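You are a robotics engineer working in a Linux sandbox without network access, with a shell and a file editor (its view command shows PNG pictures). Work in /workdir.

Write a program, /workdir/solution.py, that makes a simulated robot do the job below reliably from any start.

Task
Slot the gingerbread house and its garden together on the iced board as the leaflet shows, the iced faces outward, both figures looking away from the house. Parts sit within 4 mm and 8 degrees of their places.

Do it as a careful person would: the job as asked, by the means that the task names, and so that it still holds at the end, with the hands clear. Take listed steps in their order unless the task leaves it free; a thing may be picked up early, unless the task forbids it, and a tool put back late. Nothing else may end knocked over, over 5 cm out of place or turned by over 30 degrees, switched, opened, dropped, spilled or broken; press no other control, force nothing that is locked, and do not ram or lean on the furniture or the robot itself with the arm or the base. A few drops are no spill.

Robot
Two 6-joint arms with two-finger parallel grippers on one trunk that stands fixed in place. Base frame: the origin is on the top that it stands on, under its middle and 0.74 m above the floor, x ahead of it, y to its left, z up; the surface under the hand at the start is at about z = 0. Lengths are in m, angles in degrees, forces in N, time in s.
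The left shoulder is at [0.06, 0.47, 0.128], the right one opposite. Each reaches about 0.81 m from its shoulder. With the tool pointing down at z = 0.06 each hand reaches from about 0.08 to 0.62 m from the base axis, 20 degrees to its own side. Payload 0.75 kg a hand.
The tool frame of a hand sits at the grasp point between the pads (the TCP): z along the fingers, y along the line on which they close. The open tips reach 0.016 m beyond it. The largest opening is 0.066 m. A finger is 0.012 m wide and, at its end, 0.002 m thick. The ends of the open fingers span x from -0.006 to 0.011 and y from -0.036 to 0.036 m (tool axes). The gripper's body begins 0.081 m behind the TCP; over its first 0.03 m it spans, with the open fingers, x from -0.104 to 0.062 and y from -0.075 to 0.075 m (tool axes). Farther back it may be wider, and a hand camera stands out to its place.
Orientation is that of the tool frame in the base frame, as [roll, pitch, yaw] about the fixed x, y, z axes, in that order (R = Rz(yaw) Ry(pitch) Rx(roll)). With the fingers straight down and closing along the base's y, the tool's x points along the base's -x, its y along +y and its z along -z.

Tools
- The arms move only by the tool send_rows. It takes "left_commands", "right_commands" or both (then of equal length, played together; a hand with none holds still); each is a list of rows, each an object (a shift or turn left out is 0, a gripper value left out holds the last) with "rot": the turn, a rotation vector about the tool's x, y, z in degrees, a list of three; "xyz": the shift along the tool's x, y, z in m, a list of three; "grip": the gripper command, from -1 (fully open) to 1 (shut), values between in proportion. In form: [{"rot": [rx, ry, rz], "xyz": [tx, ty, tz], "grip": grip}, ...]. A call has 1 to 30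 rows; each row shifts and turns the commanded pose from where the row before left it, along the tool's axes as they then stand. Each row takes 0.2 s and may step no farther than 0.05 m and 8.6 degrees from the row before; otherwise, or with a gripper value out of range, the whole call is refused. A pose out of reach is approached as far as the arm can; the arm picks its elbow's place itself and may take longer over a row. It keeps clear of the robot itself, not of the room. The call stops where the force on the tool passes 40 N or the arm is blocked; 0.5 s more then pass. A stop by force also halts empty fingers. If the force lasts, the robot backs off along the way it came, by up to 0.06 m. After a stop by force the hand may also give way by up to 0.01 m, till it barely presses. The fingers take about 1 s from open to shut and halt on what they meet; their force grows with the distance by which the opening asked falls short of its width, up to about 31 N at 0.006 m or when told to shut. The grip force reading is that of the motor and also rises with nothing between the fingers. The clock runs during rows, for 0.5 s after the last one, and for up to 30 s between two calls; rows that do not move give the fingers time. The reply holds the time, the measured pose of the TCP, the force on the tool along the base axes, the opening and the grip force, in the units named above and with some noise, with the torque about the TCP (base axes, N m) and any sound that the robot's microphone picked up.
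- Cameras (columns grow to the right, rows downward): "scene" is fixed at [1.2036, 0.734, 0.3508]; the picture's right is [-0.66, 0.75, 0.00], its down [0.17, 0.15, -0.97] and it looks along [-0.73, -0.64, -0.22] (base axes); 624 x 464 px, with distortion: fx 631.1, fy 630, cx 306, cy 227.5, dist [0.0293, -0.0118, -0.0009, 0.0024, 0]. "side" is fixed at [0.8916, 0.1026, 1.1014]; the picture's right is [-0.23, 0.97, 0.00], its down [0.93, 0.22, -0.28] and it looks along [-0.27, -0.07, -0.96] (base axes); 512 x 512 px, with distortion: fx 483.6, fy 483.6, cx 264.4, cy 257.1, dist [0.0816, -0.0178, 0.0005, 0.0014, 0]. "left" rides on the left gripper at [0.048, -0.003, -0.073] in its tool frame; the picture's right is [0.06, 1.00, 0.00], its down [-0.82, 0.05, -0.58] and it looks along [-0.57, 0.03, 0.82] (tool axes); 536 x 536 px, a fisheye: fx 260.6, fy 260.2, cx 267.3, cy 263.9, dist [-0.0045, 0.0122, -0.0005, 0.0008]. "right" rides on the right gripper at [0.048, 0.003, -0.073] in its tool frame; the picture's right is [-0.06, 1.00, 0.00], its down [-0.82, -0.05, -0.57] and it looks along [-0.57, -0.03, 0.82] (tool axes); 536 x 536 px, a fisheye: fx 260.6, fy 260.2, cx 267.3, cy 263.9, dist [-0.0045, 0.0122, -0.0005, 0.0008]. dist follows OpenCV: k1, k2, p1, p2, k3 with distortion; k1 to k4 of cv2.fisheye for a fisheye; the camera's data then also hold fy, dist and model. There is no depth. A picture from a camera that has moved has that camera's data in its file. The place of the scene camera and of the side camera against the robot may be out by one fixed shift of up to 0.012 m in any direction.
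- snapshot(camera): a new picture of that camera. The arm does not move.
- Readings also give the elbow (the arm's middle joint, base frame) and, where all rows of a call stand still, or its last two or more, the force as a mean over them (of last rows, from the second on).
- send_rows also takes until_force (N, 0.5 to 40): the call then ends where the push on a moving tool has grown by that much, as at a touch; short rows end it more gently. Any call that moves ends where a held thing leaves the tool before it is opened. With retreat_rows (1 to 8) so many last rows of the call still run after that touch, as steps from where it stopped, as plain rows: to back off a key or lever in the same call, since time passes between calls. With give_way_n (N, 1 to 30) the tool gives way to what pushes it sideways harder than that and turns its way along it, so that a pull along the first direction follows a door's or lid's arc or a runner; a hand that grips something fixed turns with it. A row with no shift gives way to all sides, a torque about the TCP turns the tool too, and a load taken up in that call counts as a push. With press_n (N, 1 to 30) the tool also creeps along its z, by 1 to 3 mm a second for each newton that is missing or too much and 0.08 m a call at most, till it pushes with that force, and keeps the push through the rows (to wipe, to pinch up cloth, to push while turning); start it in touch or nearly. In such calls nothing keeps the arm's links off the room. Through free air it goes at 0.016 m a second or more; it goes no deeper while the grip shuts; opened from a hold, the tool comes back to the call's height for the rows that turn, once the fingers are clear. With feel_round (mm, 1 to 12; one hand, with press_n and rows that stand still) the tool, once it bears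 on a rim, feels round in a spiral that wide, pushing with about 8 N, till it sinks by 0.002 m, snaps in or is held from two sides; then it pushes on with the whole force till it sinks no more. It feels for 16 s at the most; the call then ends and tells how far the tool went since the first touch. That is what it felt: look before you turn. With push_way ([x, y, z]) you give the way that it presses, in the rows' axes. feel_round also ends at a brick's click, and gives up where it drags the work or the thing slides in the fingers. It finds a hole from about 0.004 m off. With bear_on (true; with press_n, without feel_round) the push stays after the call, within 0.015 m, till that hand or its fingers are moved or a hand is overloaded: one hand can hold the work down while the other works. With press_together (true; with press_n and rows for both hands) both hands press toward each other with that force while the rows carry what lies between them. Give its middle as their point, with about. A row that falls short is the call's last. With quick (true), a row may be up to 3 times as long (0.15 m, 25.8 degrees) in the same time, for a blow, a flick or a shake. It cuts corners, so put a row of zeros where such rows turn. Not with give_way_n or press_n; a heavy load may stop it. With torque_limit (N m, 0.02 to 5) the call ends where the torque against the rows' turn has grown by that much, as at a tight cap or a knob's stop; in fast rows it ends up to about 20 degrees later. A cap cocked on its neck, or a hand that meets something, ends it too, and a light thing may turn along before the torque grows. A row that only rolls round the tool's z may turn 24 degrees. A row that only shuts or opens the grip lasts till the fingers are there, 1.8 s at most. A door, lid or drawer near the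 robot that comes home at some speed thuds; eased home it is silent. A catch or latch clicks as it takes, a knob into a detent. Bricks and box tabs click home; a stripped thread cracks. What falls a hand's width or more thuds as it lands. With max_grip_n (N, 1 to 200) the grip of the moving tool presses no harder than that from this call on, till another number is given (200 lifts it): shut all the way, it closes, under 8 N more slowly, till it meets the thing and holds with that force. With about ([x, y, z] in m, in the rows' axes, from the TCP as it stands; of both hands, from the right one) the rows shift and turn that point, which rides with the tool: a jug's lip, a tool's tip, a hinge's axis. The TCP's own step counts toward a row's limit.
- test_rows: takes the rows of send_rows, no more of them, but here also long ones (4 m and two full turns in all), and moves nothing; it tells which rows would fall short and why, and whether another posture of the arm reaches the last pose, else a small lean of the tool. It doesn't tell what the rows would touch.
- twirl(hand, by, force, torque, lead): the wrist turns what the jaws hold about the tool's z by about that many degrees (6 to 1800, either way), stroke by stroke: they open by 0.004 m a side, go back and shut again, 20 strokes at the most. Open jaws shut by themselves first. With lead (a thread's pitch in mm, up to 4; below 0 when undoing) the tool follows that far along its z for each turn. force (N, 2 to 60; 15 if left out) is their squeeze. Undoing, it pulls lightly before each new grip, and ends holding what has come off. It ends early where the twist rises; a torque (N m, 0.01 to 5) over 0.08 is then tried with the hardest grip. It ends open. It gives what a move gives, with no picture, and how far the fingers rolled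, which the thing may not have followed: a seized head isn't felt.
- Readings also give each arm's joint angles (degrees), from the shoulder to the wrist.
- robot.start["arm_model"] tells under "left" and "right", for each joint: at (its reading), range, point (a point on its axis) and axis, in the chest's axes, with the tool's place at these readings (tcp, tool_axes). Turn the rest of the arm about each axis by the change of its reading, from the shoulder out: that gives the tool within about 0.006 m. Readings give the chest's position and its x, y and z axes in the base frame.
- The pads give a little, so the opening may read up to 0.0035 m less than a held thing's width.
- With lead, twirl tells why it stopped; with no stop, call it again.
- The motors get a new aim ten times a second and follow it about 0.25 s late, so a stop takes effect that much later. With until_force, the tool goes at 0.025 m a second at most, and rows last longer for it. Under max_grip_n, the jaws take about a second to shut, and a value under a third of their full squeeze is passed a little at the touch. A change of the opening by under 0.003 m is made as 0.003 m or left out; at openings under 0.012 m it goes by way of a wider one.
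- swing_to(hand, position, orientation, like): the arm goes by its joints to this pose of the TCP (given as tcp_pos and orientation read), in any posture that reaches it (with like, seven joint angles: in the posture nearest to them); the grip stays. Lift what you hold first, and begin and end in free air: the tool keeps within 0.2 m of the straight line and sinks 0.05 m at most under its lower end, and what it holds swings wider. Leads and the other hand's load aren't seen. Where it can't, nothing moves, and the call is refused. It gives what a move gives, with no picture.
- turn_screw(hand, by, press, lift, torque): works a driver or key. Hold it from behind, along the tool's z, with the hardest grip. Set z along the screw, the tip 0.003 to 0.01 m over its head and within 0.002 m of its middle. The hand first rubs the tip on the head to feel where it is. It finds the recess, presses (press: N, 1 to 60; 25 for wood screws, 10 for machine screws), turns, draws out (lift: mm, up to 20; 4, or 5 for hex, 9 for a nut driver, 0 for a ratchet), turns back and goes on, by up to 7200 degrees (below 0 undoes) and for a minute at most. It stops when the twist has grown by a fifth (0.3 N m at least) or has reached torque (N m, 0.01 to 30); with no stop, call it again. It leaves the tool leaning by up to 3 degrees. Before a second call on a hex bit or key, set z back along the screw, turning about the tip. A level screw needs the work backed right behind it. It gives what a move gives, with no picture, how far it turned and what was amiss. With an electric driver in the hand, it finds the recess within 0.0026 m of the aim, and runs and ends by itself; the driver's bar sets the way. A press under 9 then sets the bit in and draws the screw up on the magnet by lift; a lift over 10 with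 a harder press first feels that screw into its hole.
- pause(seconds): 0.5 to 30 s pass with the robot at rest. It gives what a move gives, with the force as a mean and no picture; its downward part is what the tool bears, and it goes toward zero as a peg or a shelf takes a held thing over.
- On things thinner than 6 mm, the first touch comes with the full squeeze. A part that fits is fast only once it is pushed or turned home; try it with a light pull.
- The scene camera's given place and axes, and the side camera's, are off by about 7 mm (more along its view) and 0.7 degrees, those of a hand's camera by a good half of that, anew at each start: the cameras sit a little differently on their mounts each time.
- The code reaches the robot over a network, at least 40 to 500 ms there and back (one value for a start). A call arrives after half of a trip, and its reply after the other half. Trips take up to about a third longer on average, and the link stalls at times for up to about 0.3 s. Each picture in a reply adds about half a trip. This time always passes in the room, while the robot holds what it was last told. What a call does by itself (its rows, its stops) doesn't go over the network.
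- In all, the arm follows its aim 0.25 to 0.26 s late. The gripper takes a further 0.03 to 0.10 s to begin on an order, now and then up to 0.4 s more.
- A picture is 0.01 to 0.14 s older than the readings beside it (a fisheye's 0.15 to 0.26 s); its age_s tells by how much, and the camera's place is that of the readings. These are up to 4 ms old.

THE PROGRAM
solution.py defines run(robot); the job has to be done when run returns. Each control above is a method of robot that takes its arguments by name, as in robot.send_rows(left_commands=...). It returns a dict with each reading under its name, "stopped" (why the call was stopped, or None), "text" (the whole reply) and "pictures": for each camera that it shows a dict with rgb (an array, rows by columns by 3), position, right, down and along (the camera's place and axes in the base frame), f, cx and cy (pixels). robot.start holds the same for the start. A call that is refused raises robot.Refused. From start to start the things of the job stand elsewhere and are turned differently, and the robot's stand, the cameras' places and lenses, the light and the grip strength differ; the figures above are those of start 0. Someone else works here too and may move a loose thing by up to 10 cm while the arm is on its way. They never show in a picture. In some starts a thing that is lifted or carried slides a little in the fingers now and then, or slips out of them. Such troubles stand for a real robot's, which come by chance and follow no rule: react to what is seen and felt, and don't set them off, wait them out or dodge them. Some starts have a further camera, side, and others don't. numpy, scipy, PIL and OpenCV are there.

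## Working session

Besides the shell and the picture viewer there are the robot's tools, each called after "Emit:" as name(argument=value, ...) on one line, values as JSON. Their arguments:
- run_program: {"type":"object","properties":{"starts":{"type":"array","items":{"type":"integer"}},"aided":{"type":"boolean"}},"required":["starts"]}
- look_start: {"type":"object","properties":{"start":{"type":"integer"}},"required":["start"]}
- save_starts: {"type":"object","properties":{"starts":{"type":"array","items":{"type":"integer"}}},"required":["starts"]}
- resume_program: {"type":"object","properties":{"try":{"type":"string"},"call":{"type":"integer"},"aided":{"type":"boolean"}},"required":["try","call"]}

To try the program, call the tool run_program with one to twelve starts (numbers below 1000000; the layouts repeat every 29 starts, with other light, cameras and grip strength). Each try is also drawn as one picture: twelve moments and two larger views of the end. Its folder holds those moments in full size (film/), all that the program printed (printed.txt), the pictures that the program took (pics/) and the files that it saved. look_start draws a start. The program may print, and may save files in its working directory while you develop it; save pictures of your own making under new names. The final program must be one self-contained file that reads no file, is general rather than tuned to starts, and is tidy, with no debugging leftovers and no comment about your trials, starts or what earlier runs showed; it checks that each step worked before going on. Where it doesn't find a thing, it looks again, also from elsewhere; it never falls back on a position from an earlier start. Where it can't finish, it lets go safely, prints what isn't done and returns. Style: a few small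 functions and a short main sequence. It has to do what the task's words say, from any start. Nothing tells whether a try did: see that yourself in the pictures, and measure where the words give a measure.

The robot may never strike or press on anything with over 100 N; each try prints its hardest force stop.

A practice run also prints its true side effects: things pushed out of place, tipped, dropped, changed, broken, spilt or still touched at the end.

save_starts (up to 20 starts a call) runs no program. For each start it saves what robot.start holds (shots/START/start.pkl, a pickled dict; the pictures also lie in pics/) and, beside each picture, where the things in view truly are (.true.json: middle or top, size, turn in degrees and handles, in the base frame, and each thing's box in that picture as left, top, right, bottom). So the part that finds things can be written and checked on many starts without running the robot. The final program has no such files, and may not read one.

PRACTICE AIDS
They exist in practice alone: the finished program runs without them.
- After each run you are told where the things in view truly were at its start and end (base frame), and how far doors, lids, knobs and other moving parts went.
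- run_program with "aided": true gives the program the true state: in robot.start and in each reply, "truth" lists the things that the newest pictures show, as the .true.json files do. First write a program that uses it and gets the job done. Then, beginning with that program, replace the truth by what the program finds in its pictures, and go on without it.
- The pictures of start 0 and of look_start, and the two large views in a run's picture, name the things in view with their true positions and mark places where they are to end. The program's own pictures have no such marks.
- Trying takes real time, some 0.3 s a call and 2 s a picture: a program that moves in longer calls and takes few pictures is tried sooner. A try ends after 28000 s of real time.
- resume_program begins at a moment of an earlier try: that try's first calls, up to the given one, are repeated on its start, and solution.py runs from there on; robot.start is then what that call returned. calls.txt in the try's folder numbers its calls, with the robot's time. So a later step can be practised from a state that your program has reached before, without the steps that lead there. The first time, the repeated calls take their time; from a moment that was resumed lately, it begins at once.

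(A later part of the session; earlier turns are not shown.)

Emit:
run_program(starts=[3])

```text
start 3: the program ran to its end; ended at 84 s after 43 calls; force stops 0; side effects: house wall1 is still touched; picture: runs/013_start3/film.png
truly, at the start (base frame, m): iced house board middle [0.473, 0.002, 0.009], turned 165.0 degrees; chocolate door middle [0.546, -0.223, 0.035], turned 90.0 degrees; door gable middle [0.38, -0.333, 0.058], turned 90.0 degrees; window gable middle [0.325, -0.333, 0.058], turned 90.0 degrees; gingerbread man middle [0.559, 0.274, 0.04], turned 82.0 degrees; sugar snowman middle [0.568, 0.343, 0.038], turned 82.0 degrees; gingerbread wall middle [0.435, -0.333, 0.043], turned 90.0 degrees; lower tree half middle [0.436, -0.218, 0.042], turned 90.0 degrees; upper tree half middle [0.381, -0.218, 0.047], turned 90.0 degrees; gingerbread fence middle [0.492, 0.303, 0.031], turned 82.0 degrees; gingerbread wall middle [0.49, -0.333, 0.043], turned 90.0 degrees; lower tree half middle [0.491, -0.218, 0.042], turned 90.0 degrees; upper tree half middle [0.326, -0.218, 0.047], turned 90.0 degrees; gingerbread fence middle [0.505, 0.402, 0.031], turned 82.0 degrees; gingerbread roof middle [0.42, 0.328, 0.05], turned 82.0 degrees; red lollipop middle [0.301, 0.259, 0.007], turned -173.0 degrees
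truly, at the end (base frame, m): iced house board middle [0.473, 0.002, 0.009], turned 165.0 degrees; chocolate door middle [0.546, -0.223, 0.035], turned 90.0 degrees; door gable middle [0.38, -0.333, 0.058], turned 90.0 degrees; window gable middle [0.325, -0.333, 0.058], turned 90.0 degrees; gingerbread man middle [0.559, 0.274, 0.04], turned 82.0 degrees; sugar snowman middle [0.568, 0.343, 0.038], turned 82.0 degrees; gingerbread wall middle [0.435, -0.333, 0.043], turned 90.0 degrees; lower tree half middle [0.436, -0.218, 0.042], turned 90.0 degrees; upper tree half middle [0.381, -0.218, 0.047], turned 90.0 degrees; gingerbread fence middle [0.492, 0.303, 0.031], turned 82.0 degrees; gingerbread wall middle [0.489, -0.334, 0.063], turned 90.0 degrees; lower tree half middle [0.491, -0.218, 0.042], turned 90.0 degrees; upper tree half middle [0.326, -0.218, 0.047], turned 90.0 degrees; gingerbread fence middle [0.505, 0.402, 0.031], turned 82.0 degrees; gingerbread roof middle [0.42, 0.328, 0.05], turned 82.0 degrees; red lollipop middle [0.301, 0.259, 0.007], turned -173.0 degrees
[('board', array([471.,   3.,  18.]), 166), ('leaflet', array([270., -19.,   2.]), 90), ('rack', array([454., 358.,  20.]), 83), ('rack', array([ 436., -293.,   20.]), 90), ('lollipop', array([614., 463.,   9.]), 114), ('lollipop', array([293., 277.,   9.]), 108)]
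TAKE wall right cost 0.1 width 6 lean 15 tip 11 grasp at [-2.  0. 53.] calls 20
   look 15 r board:100/60 rack:92/430
TROUBLE no viewpoint for the left arm
Traceback (most recent call last):
  File "/workdir/core.py", line 1317, in watch
    self.go(arm, self.room.viewpoint(arm, points, facing, poses, others, arm.q if near is None else near, avoid=avoid))
                 ~~~~~~~~~~~~~~~~~~~^^^^^^^^^^^^^^^^^^^^^^^^^^^^^^^^^^^^^^^^^^^^^^^^^^^^^^^^^^^^^^^^^^^^^^^^^^^^^^^^^^
  File "/workdir/core.py", line 967, in viewpoint
    raise Trouble(f"no viewpoint for the {arm.name} arm")
core.Trouble: no viewpoint for the left arm
```

```bash
cd /workdir; ls; cat build.sh; wc -l src/*
```

```text
__pycache__
an10.py
an8.py
build.sh
cal0.py
core.py
dbg.py
dev.py
ef.py
pics
runs
shots
solution.py
src
start0
t1.py
t2.py
t3.py
t4.py
t5.py
t6.py
t7.py
t8.py
t9.py
vt.py
w
#!/bin/sh
cd /workdir && cat src/p*.py > core.py
  177 src/p1_math.py
  185 src/p2_kit.py
  172 src/p3_belief.py
  290 src/p4_vision.py
  264 src/p5_plan.py
  116 src/p6_arm.py
  220 src/p7_job.py
 1424 total
```

```bash
cd /workdir; cat src/p1*.py src/p2*.py
```

```text
"""Builds the gingerbread house and its garden on the iced board, in the leaflet's order.

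The hand cameras match edge models of the kit to their pictures. One Kalman filter holds the pose of
every thing and the errors of both arms, so each picture also calibrates the arm that took it. Every
pick and every fit is planned free of collisions, felt home with a light touch and checked by eye.
"""
import functools

import cv2
import numpy as np
from scipy.spatial.distance import cdist
from scipy.spatial.transform import Rotation

MM, DEG = 1e-3, np.pi / 180
EX, EY, EZ = np.eye(3)
RNG = np.random.default_rng(0)


class Trouble(Exception):
    """A step did not work out; the caller looks again and retries."""


# ---------------------------------------------------------------- poses

def unit(v):
    return v / (np.linalg.norm(v, axis=-1, keepdims=True) + 1e-12)


def shift(v):
    pose = np.eye(4)
    pose[:3, 3] = v
    return pose


def turn(vector, about=(0, 0, 0)):
    pose = np.eye(4)
    pose[:3, :3] = cv2.Rodrigues(np.asarray(vector, float))[0]
    pose[:3, 3] = about - pose[:3, :3] @ about
    return pose


def at(x=0., y=0., z=0., yaw=0., pitch=0., roll=0.):
    """A pose from millimetres and degrees."""
    return shift(np.array([x, y, z]) * MM) @ turn(EZ * yaw * DEG) @ turn(EY * pitch * DEG) @ turn(EX * roll * DEG)


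def aimed(origin, z, y):
    """The frame with this z axis whose y axis lies nearest to the given one."""
    pose, z = shift(origin), unit(z)
    y = unit(y - z * (y @ z))
    pose[:3, :3] = np.c_[np.cross(y, z), y, z]
    return pose


def inverse(pose):
    result = np.eye(4)
    result[:3, :3] = pose[:3, :3].T
    result[:3, 3] = -pose[:3, 3] @ pose[:3, :3]
    return result


def apply(pose, points):
    return points @ pose[:3, :3].T + pose[:3, 3]


def from_twist(twist):
    return shift(twist[:3]) @ turn(twist[3:])


def to_twist(pose):
    return np.r_[pose[:3, 3], Rotation.from_matrix(pose[:3, :3]).as_rotvec()]


def adjoint(pose):
    result = np.zeros((6, 6))
    result[:3, :3] = result[3:, 3:] = pose[:3, :3]
    result[:3, 3:] = np.cross(pose[:3, 3], pose[:3, :3].T).T
    return result


def gap(a, b):
    """Distance and angle between two poses."""
    twist = to_twist(inverse(a) @ b)
    return np.linalg.norm(twist[:3]), np.linalg.norm(twist[3:])


def blend(a, b, share):
    return a @ from_twist(to_twist(inverse(a) @ b) * share)


def heading(pose):
    return np.arctan2(pose[1, 0], pose[0, 0])


def wrap(angle):
    return (angle + np.pi) % (2 * np.pi) - np.pi


def sigmas(x, y, z, rx, ry, rz):
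    """Standard deviations of a pose from millimetres and degrees."""
    return np.array([x * MM, y * MM, z * MM, rx * DEG, ry * DEG, rz * DEG])


# ---------------------------------------------------------------- kinematics

UPPER_ARM, FOREARM, HAND = np.array([0.05955, 0, 0.3]), 0.3, 0.1998
JOINT_AXES = (2, 1, 1, 2, 1, 2)
LOW, HIGH = np.array([[-120, -70, 24, -130, 14, -165], [120, 67, 150, 130, 116, 165]]) * DEG


def chain(shoulder, q):
    """Tool poses, joint axes and points on these axes for joint angles of shape (..., 6)."""
    frame, axes, frames = np.eye(3), [], []
    for joint, axis in enumerate(JOINT_AXES):
        i, j = (axis + 1) % 3, (axis + 2) % 3
        step = np.zeros(q.shape[:-1] + (3, 3))
        step[..., axis, axis] = 1
        step[..., i, i] = step[..., j, j] = np.cos(q[..., joint])
        step[..., j, i] = np.sin(q[..., joint])
        step[..., i, j] = -step[..., j, i]
        frame = frame @ step
        frames.append(frame)
        axes.append(frame[..., axis])
    elbow = shoulder + frames[1] @ UPPER_ARM
    wrist = elbow + FOREARM * frames[2][..., 2]
    tool = np.zeros(q.shape[:-1] + (4, 4))
    tool[..., :3, :3], tool[..., :3, 3], tool[..., 3, 3] = frame, wrist + HAND * frame[..., 2], 1
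    base = shoulder + 0 * elbow
    return tool, np.stack(axes, -2), np.stack([base, base, elbow, wrist, wrist, wrist], -2)


def joint_angles(shoulder, tool):
    """Joint angles, elbow up and wrist bent down, for tool poses (..., 4, 4); NaN out of reach."""
    wrist = tool[..., :3, 3] - HAND * tool[..., :3, 2] - shoulder
    out, up = np.hypot(wrist[..., 0], wrist[..., 1]), wrist[..., 2]
    upper, crook = np.linalg.norm(UPPER_ARM), np.arctan2(UPPER_ARM[0], UPPER_ARM[2])
    cosine = (out ** 2 + up ** 2 - upper ** 2 - FOREARM ** 2) / (2 * upper * FOREARM)
    bend = np.where(np.abs(cosine) <= 1, np.arccos(np.clip(cosine, -1, 1)), np.nan)
    q = np.zeros(out.shape + (6,))
    q[..., 0] = np.arctan2(wrist[..., 1], wrist[..., 0])
    q[..., 1] = np.arctan2(out, up) - np.arctan2(FOREARM * np.sin(bend), upper + FOREARM * cosine) - crook
    q[..., 2] = bend + crook
    rest = np.swapaxes(chain(shoulder, q)[0][..., :3, :3], -1, -2) @ tool[..., :3, :3]
    q[..., 3] = np.arctan2(rest[..., 1, 2], rest[..., 0, 2])
    q[..., 4] = np.arccos(np.clip(rest[..., 2, 2], -1, 1))
    q[..., 5] = np.arctan2(rest[..., 2, 1], -rest[..., 2, 0])
    return q


def within_limits(q):
    return ((q > LOW) & (q < HIGH)).all(-1)


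def gravity_torques(tool, axes, points):
    """What the weight of the links puts on each joint, in N m."""
    masses = ((1.0, (points[1] + points[2]) / 2, 1), (0.9, (points[2] + points[3]) / 2, 2),
              (0.9, apply(tool, np.array([-0.02, 0, -0.1])), 5))
    return sum(9.81 * mass * np.sum(np.cross(EZ, centre - points) * axes, 1) * (np.arange(6) <= last)
               for mass, centre, last in masses)


def hand_spheres():
    """Rows of x, y, z and radius that fill the shut gripper, and the way each moves as it opens."""
    rows = []
    for depth in (1.3, 4, 7.5, 11.5, 16.5, 22.5, 30, 38, 47, 57, 68, 80):
        radius = min(1 + 0.24 * depth, 15.5)
        low, high = -2 - 0.384 * min(depth, 66) + radius, 8.5 + 0.33 * min(depth, 66) - radius
        for x in np.linspace(low, high, int(np.ceil((high - low) / (1.4 * radius))) + 1):
            rows += [(x, side * radius, 16 - depth, radius, side) for side in (-1, 1)]
    rows += [(x, y, -91, 19, 0) for x in (-14, 18) for y in (-66, -40, -13, 13, 40, 66)]
    rows += [(54, 0, -86, 17, 0), (-80, 0, -116, 35, 0), (-45, 0, -116, 35, 0)]
    rows += [(0, 0, z, 43, 0) for z in (-128, -165, -200)]
    rows = np.array(rows)
    return rows[:, :4] * MM, rows[:, 4]


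HAND_SPHERES, JAW_SIDES = hand_spheres()


# ---------------------------------------------------------------- shapes (outlines in mm)

ANY, WOOD, BISCUIT, GREEN, CHOCOLATE, WHITE, SUGAR, RED, YELLOW, DARK = range(10)
FLAT, NOWHERE = at(roll=-90), at(z=-2000)


def box(x0, x1, z0, z1, corner=0.):
    if not corner:
        return np.array([(x0, z0), (x1, z0), (x1, z1), (x0, z1)], float)
    centres = box(x0 + corner, x1 - corner, z0 + corner, z1 - corner)
    return np.vstack([arc(x, z, corner, 180 + 90 * i, 270 + 90 * i, 4) for i, (x, z) in enumerate(centres)])


def arc(x, z, radius, start, end, count):
    angles = np.linspace(start, end, count) * DEG
    return np.c_[x + radius * np.cos(angles), z + radius * np.sin(angles)]


def disc(x, z, radius):
    return arc(x, z, radius, 0, 337.5, 16)


def mirrored(*pieces):
    """A symmetric outline from its right half, given from the bottom up."""
    half = np.vstack(pieces)
    return np.vstack([half, half[half[:, 0] > 1e-6][::-1] * (-1, 1)])


def tab(half_width):
    return [(half_width - 1.5, -10), (half_width, -8.5), (half_width, 0)]


def dots(colour, radius, *places):
    return [(colour, disc(side * x, z, radius)) for x, z in places for side in ((1, -1) if x else (1,))]


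class Slab:
    """Outlines in the x-z plane of a frame, thickened along its y; the -y face may carry patches of colour.

    The first outline runs anticlockwise and holes run clockwise.
    """

    def __init__(self, outlines, colour, thickness=6., patches=(), both=False, rim=None, frame=np.eye(4)):
        self.half, self.colour, self.both, self.frame = thickness * MM / 2, colour, both, frame
        self.rim = colour if rim is None else rim
        outlines = [ring * MM for ring in outlines]
        patches = [(shade, ring * MM) for shade, ring in patches]
        self.starts = np.vstack(outlines)
        self.sides = np.vstack([np.roll(ring, -1, 0) - ring for ring in outlines])
        low, high = self.starts.min(0), self.starts.max(0)
        self.centre = np.insert((low + high) / 2, 1, 0)
        self.extent = np.insert((high - low) / 2, 1, self.half)
        self.size = (high - low).max()
        self.paint(outlines, patches, low - 12 * MM, high + 12 * MM)
        self.trace(outlines, patches)

    def paint(self, outlines, patches, low, high):
        """Rasters of the colour and of the signed distance from the outline."""
        self.low, self.high, self.cell = low, high, max(0.2 * MM, self.size / 700)
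        self.colours = np.zeros(np.ceil((high - low) / self.cell).astype(int)[::-1] + 2, np.uint8)
        for shade, rings in [(self.colour, outlines)] + [(shade, [ring]) for shade, ring in patches]:
            cv2.fillPoly(self.colours, [np.int32((ring - low) / self.cell * 16) for ring in rings], shade, shift=4)
        inside = np.uint8(self.colours > 0)
        self.distances = self.cell * (cv2.distanceTransform(1 - inside, cv2.DIST_L2, 5)
                                      - cv2.distanceTransform(inside, cv2.DIST_L2, 5))

    def trace(self, outlines, patches):
        """Points on all edges, each with its tangent and the normals of the two faces that meet there."""
        spacing, rows = np.clip(self.size / 50, 1.2 * MM, 4 * MM), []
        for ring, is_patch in [(ring, False) for ring in outlines] + [(ring, True) for _, ring in patches]:
            corners = np.insert(ring, 1, 0, 1)
            sides = np.roll(corners, -1, 0) - corners
            normals = np.cross(EY, unit(sides))
            lengths = np.linalg.norm(sides, axis=1)
            ends = np.cumsum(lengths)
            along = np.arange(spacing / 2, ends[-1], spacing)
            k = np.searchsorted(ends, along)
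            points = corners[k] + sides[k] * (1 - (ends[k] - along) / lengths[k])[:, None]
            for face in (-EY,) if is_patch and not self.both else (-EY, EY):
                rows.append(np.stack([points + face * self.half, unit(sides[k]), face + 0 * points,
                                      normals[k] * (not is_patch)], 1))
            before = np.roll(normals, 1, 0)
            convex = (np.sum(before * unit(sides), 1) < -0.02) & (not is_patch)
            count = int(np.ceil(2 * self.half / spacing))
            for y in (np.arange(count) + 0.5) / count * 2 - 1:
                rows.append(np.stack([corners + EY * y * self.half, EY + 0 * corners, before, normals], 1)[convex])
        self.edges = np.vstack(rows)

    def lookup(self, raster, flat):
        cells = ((np.clip(flat, self.low, self.high) - self.low) / self.cell + 0.5).astype(int)
        return raster[cells[..., 1], cells[..., 0]]

    def distance(self, points):
        """Signed distance of points in the slab's frame."""
        flat = points[..., ::2]
        across = np.maximum(self.lookup(self.distances, flat),
                            np.linalg.norm(np.maximum(np.abs(points - self.centre) - self.extent, 0)[..., ::2], axis=-1)
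                            - np.all((flat > self.low) & (flat < self.high), -1))
        through = np.abs(points[..., 1]) - self.half
        return np.where((across > 0) & (through > 0), np.hypot(across, through), np.maximum(across, through))

    def hit(self, origin, rays):
        """Range and colour at which rays from one origin meet the slab; the range is infinite at a miss."""
        ranges, colours = np.full(len(rays), np.inf), np.zeros(len(rays), int)
        with np.errstate(divide="ignore", invalid="ignore"):
            walls = (self.centre + self.extent * np.array([-1.001, 1.001])[:, None, None] - origin) / rays
            enter, leave = np.maximum(walls.min(0).max(1), 0), walls.max(0).min(1)
            k = np.flatnonzero(enter < leave)
            colour = self.lookup(self.colours, (origin + rays[k] * enter[k, None])[:, ::2])
            on_face = (colour > 0) & (walls.min(0).argmax(1)[k] == 1)
            ranges[k[on_face]] = enter[k[on_face]]
            colours[k[on_face]] = colour[on_face] if self.both or origin[1] < 0 else self.colour
            k = k[~on_face]
            way, start = rays[k][:, None, ::2], self.starts - origin[::2]
            scale = way[..., 0] * self.sides[:, 1] - way[..., 1] * self.sides[:, 0]
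            far = (start[:, 0] * self.sides[:, 1] - start[:, 1] * self.sides[:, 0]) / scale
            share = (start[:, 0] * way[..., 1] - start[:, 1] * way[..., 0]) / scale
            met = (share >= 0) & (share <= 1) & (far >= enter[k, None]) & (far <= leave[k, None])
        ranges[k], colours[k] = np.where(met, far, np.inf).min(1, initial=np.inf), self.rim
        return ranges, colours


def gable(doorway, patches):
    down, out = np.array([np.cos(PITCH * DEG), -np.sin(PITCH * DEG)]), np.array([np.sin(PITCH * DEG), np.cos(PITCH * DEG)])
    peg = [(0, APEX) + down * (ROOF_DROP + s) + out * h
           for s, h in ((10, 0), (10, 9.5), (8.5, 11), (-8.5, 11), (-10, 9.5), (-10, 0))]
    notch = [(36.7, 0), (38.2, 1.5), (38.2, 29), (45.8, 29), (45.8, 1.5), (47.3, 0), (56, 0), (56, 52)]
    return [Slab([mirrored(*doorway, notch, peg, [(0, APEX)])], BISCUIT, patches=patches + dots(YELLOW, 6, (0, 69)))]


PITCH, APEX, ROOF_DROP = 40, 99, 43
BOUGHS = [(26, 0), (26, 3), (12.5, 22), (20.3, 22), (20.3, 23.5), (10.4, 41.3), (15, 41.3)]
BOARD_SLOTS = [(42, 30, 6.8, 41), (0, -12, 17, 6.8), (108, 60, 25, 6.8), (36, -62, 17, 6.8), (95, -90, 31, 6.8)]
SHAPES = {
    "board": [Slab([box(-140, 140, -110, 110, 12)], WHITE, 18, rim=ANY, frame=at(z=-9) @ FLAT, patches=[
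        (DARK, box(side * x - a / 2, side * x + a / 2, y - b / 2, y + b / 2))
        for x, y, a, b in BOARD_SLOTS for side in ((1, -1) if x else (1,))] + dots(DARK, 2.3, (108, -25)))],
    "rack": [Slab([box(-110, 110, -140, 140, 10)], WOOD, 20, frame=at(z=-10) @ FLAT)],
    "leaflet": [Slab([box(-215, 215, 0, 303)], WHITE, 3, rim=ANY, frame=at(roll=-30) @ at(y=1.5))],
    "wall": [Slab([mirrored(tab(20), [(56, 0), (56, 56), (47.3, 56), (45.8, 54.5), (45.8, 28), (38.2, 28),
                                      (38.2, 54.5), (36.7, 56)])], BISCUIT, patches=dots(RED, 3, (8, 8), (24, 8)))],
    "door": [Slab([mirrored(tab(8), [(12, 0)], arc(0, 28, 12, 0, 90, 5))], CHOCOLATE)],
    "door gable": gable([arc(0, 28, 13.5, 90, 0, 5), [(13.5, 0)]], dots(GREEN, 3, (27.5, 20), (27.5, 33.5), (27.5, 47))),
    "window gable": gable([], []),
    "roof": [Slab([box(-62, 62, -42, 42), box(37.5, 46.5, -11.5, 11.5)[::-1], box(-46.5, -37.5, -11.5, 11.5)[::-1]],
                  BISCUIT, patches=dots(YELLOW, 4.3, (55, 0)) + dots(RED, 4, (18, 11), (18, -11))
                  + dots(GREEN, 4, (0, 11), (0, -11)))],
    "chimney": [Slab([mirrored([(0, 10), (12, 0), (15, 0), (15, 30.5)])], BISCUIT, 24),
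                Slab([box(-15, 15, 30.5, 34)], SUGAR, 24)],
    "lower tree": [Slab([mirrored(tab(12), BOUGHS, [(9.7, 54), (5.2, 54), (3.7, 52.5), (3.7, 26)])], GREEN)],
    "upper tree": [Slab([mirrored([(3.7, 27), (3.7, 1.5), (5.2, 0)], BOUGHS, [(0, 78)])], GREEN)],
    "lollipop": [Slab([disc(0, 0, 10)], RED, 0.2, both=True), Slab([box(-2, 2, -50, -9)], SUGAR, 0.2, both=True)],
    "snowman": [Slab([mirrored(tab(8), [(13, 0), (13, 2), (10.5, 2.3)], arc(0, 13, 15, -30, 60, 4),
                               arc(0, 35, 10, -54, 90, 5))], SUGAR, patches=dots(RED, 2, (0, 34)))],
    "man": [Slab([mirrored(tab(8), [(11.5, 0), (7, 17.6), (7, 25)], arc(13.5, 29.5, 4.5, -90, 90, 5), [(4, 35)],
                           arc(0, 42.5, 8.5, -45, 90, 5))], BISCUIT)],
    "fence": [Slab([mirrored(tab(15), [(32, 0), (32, 24), (24, 32), (16, 24), (8, 32), (0, 24)])], BISCUIT)],
}

# Where the parts stand in each rack, whose frame lies at the middle of its top.
RACKS = {
    "right": [("wall", at(-40, -55)), ("wall", at(-40, 0)), ("door", at(70, -110)),
              ("door gable", at(-40, 55, -12)), ("window gable", at(-40, 110, -12)),
              ("lower tree", at(75, -55)), ("lower tree", at(75, 0)),
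              ("upper tree", at(75, 55, -12)), ("upper tree", at(75, 110, -12))],
    "left": [("roof", at(-35, 35, 30)), ("roof", at(-35, 100, 30)), ("chimney", at(70, -106)),
             ("snowman", at(0, -110)), ("man", at(-70, -110)), ("fence", at(-50, -40)), ("fence", at(50, -40))],
}
RACK_HOLES = [at(80, 35, 38), at(80, 100, 38)]


def roof_place(side):
    return at(0, 30, APEX, yaw=90 * side) @ at(roll=PITCH - 90) @ at(y=-3, z=-ROOF_DROP)


# The leaflet's steps: the kind of part and its pose on the board, whose candy path leads along -y.
STEPS = [("wall", at(42, 30, yaw=90)), ("wall", at(-42, 30, yaw=-90)), ("door", at(0, -12)),
         ("door gable", at(0, -12)), ("window gable", at(0, 72, yaw=180)),
         ("roof", roof_place(1)), ("roof", roof_place(-1)), ("chimney", at(0, 30, 96.8)),
         ("lower tree", at(108, 60)), ("lower tree", at(-108, 60)),
         ("upper tree", at(108, 60, yaw=90)), ("upper tree", at(-108, 60, yaw=90)),
         ("lollipop", at(108, -25, 38)), ("lollipop", at(-108, -25, 38)),
         ("snowman", at(36, -62)), ("man", at(-36, -62)), ("fence", at(95, -90)), ("fence", at(-95, -90))]
```

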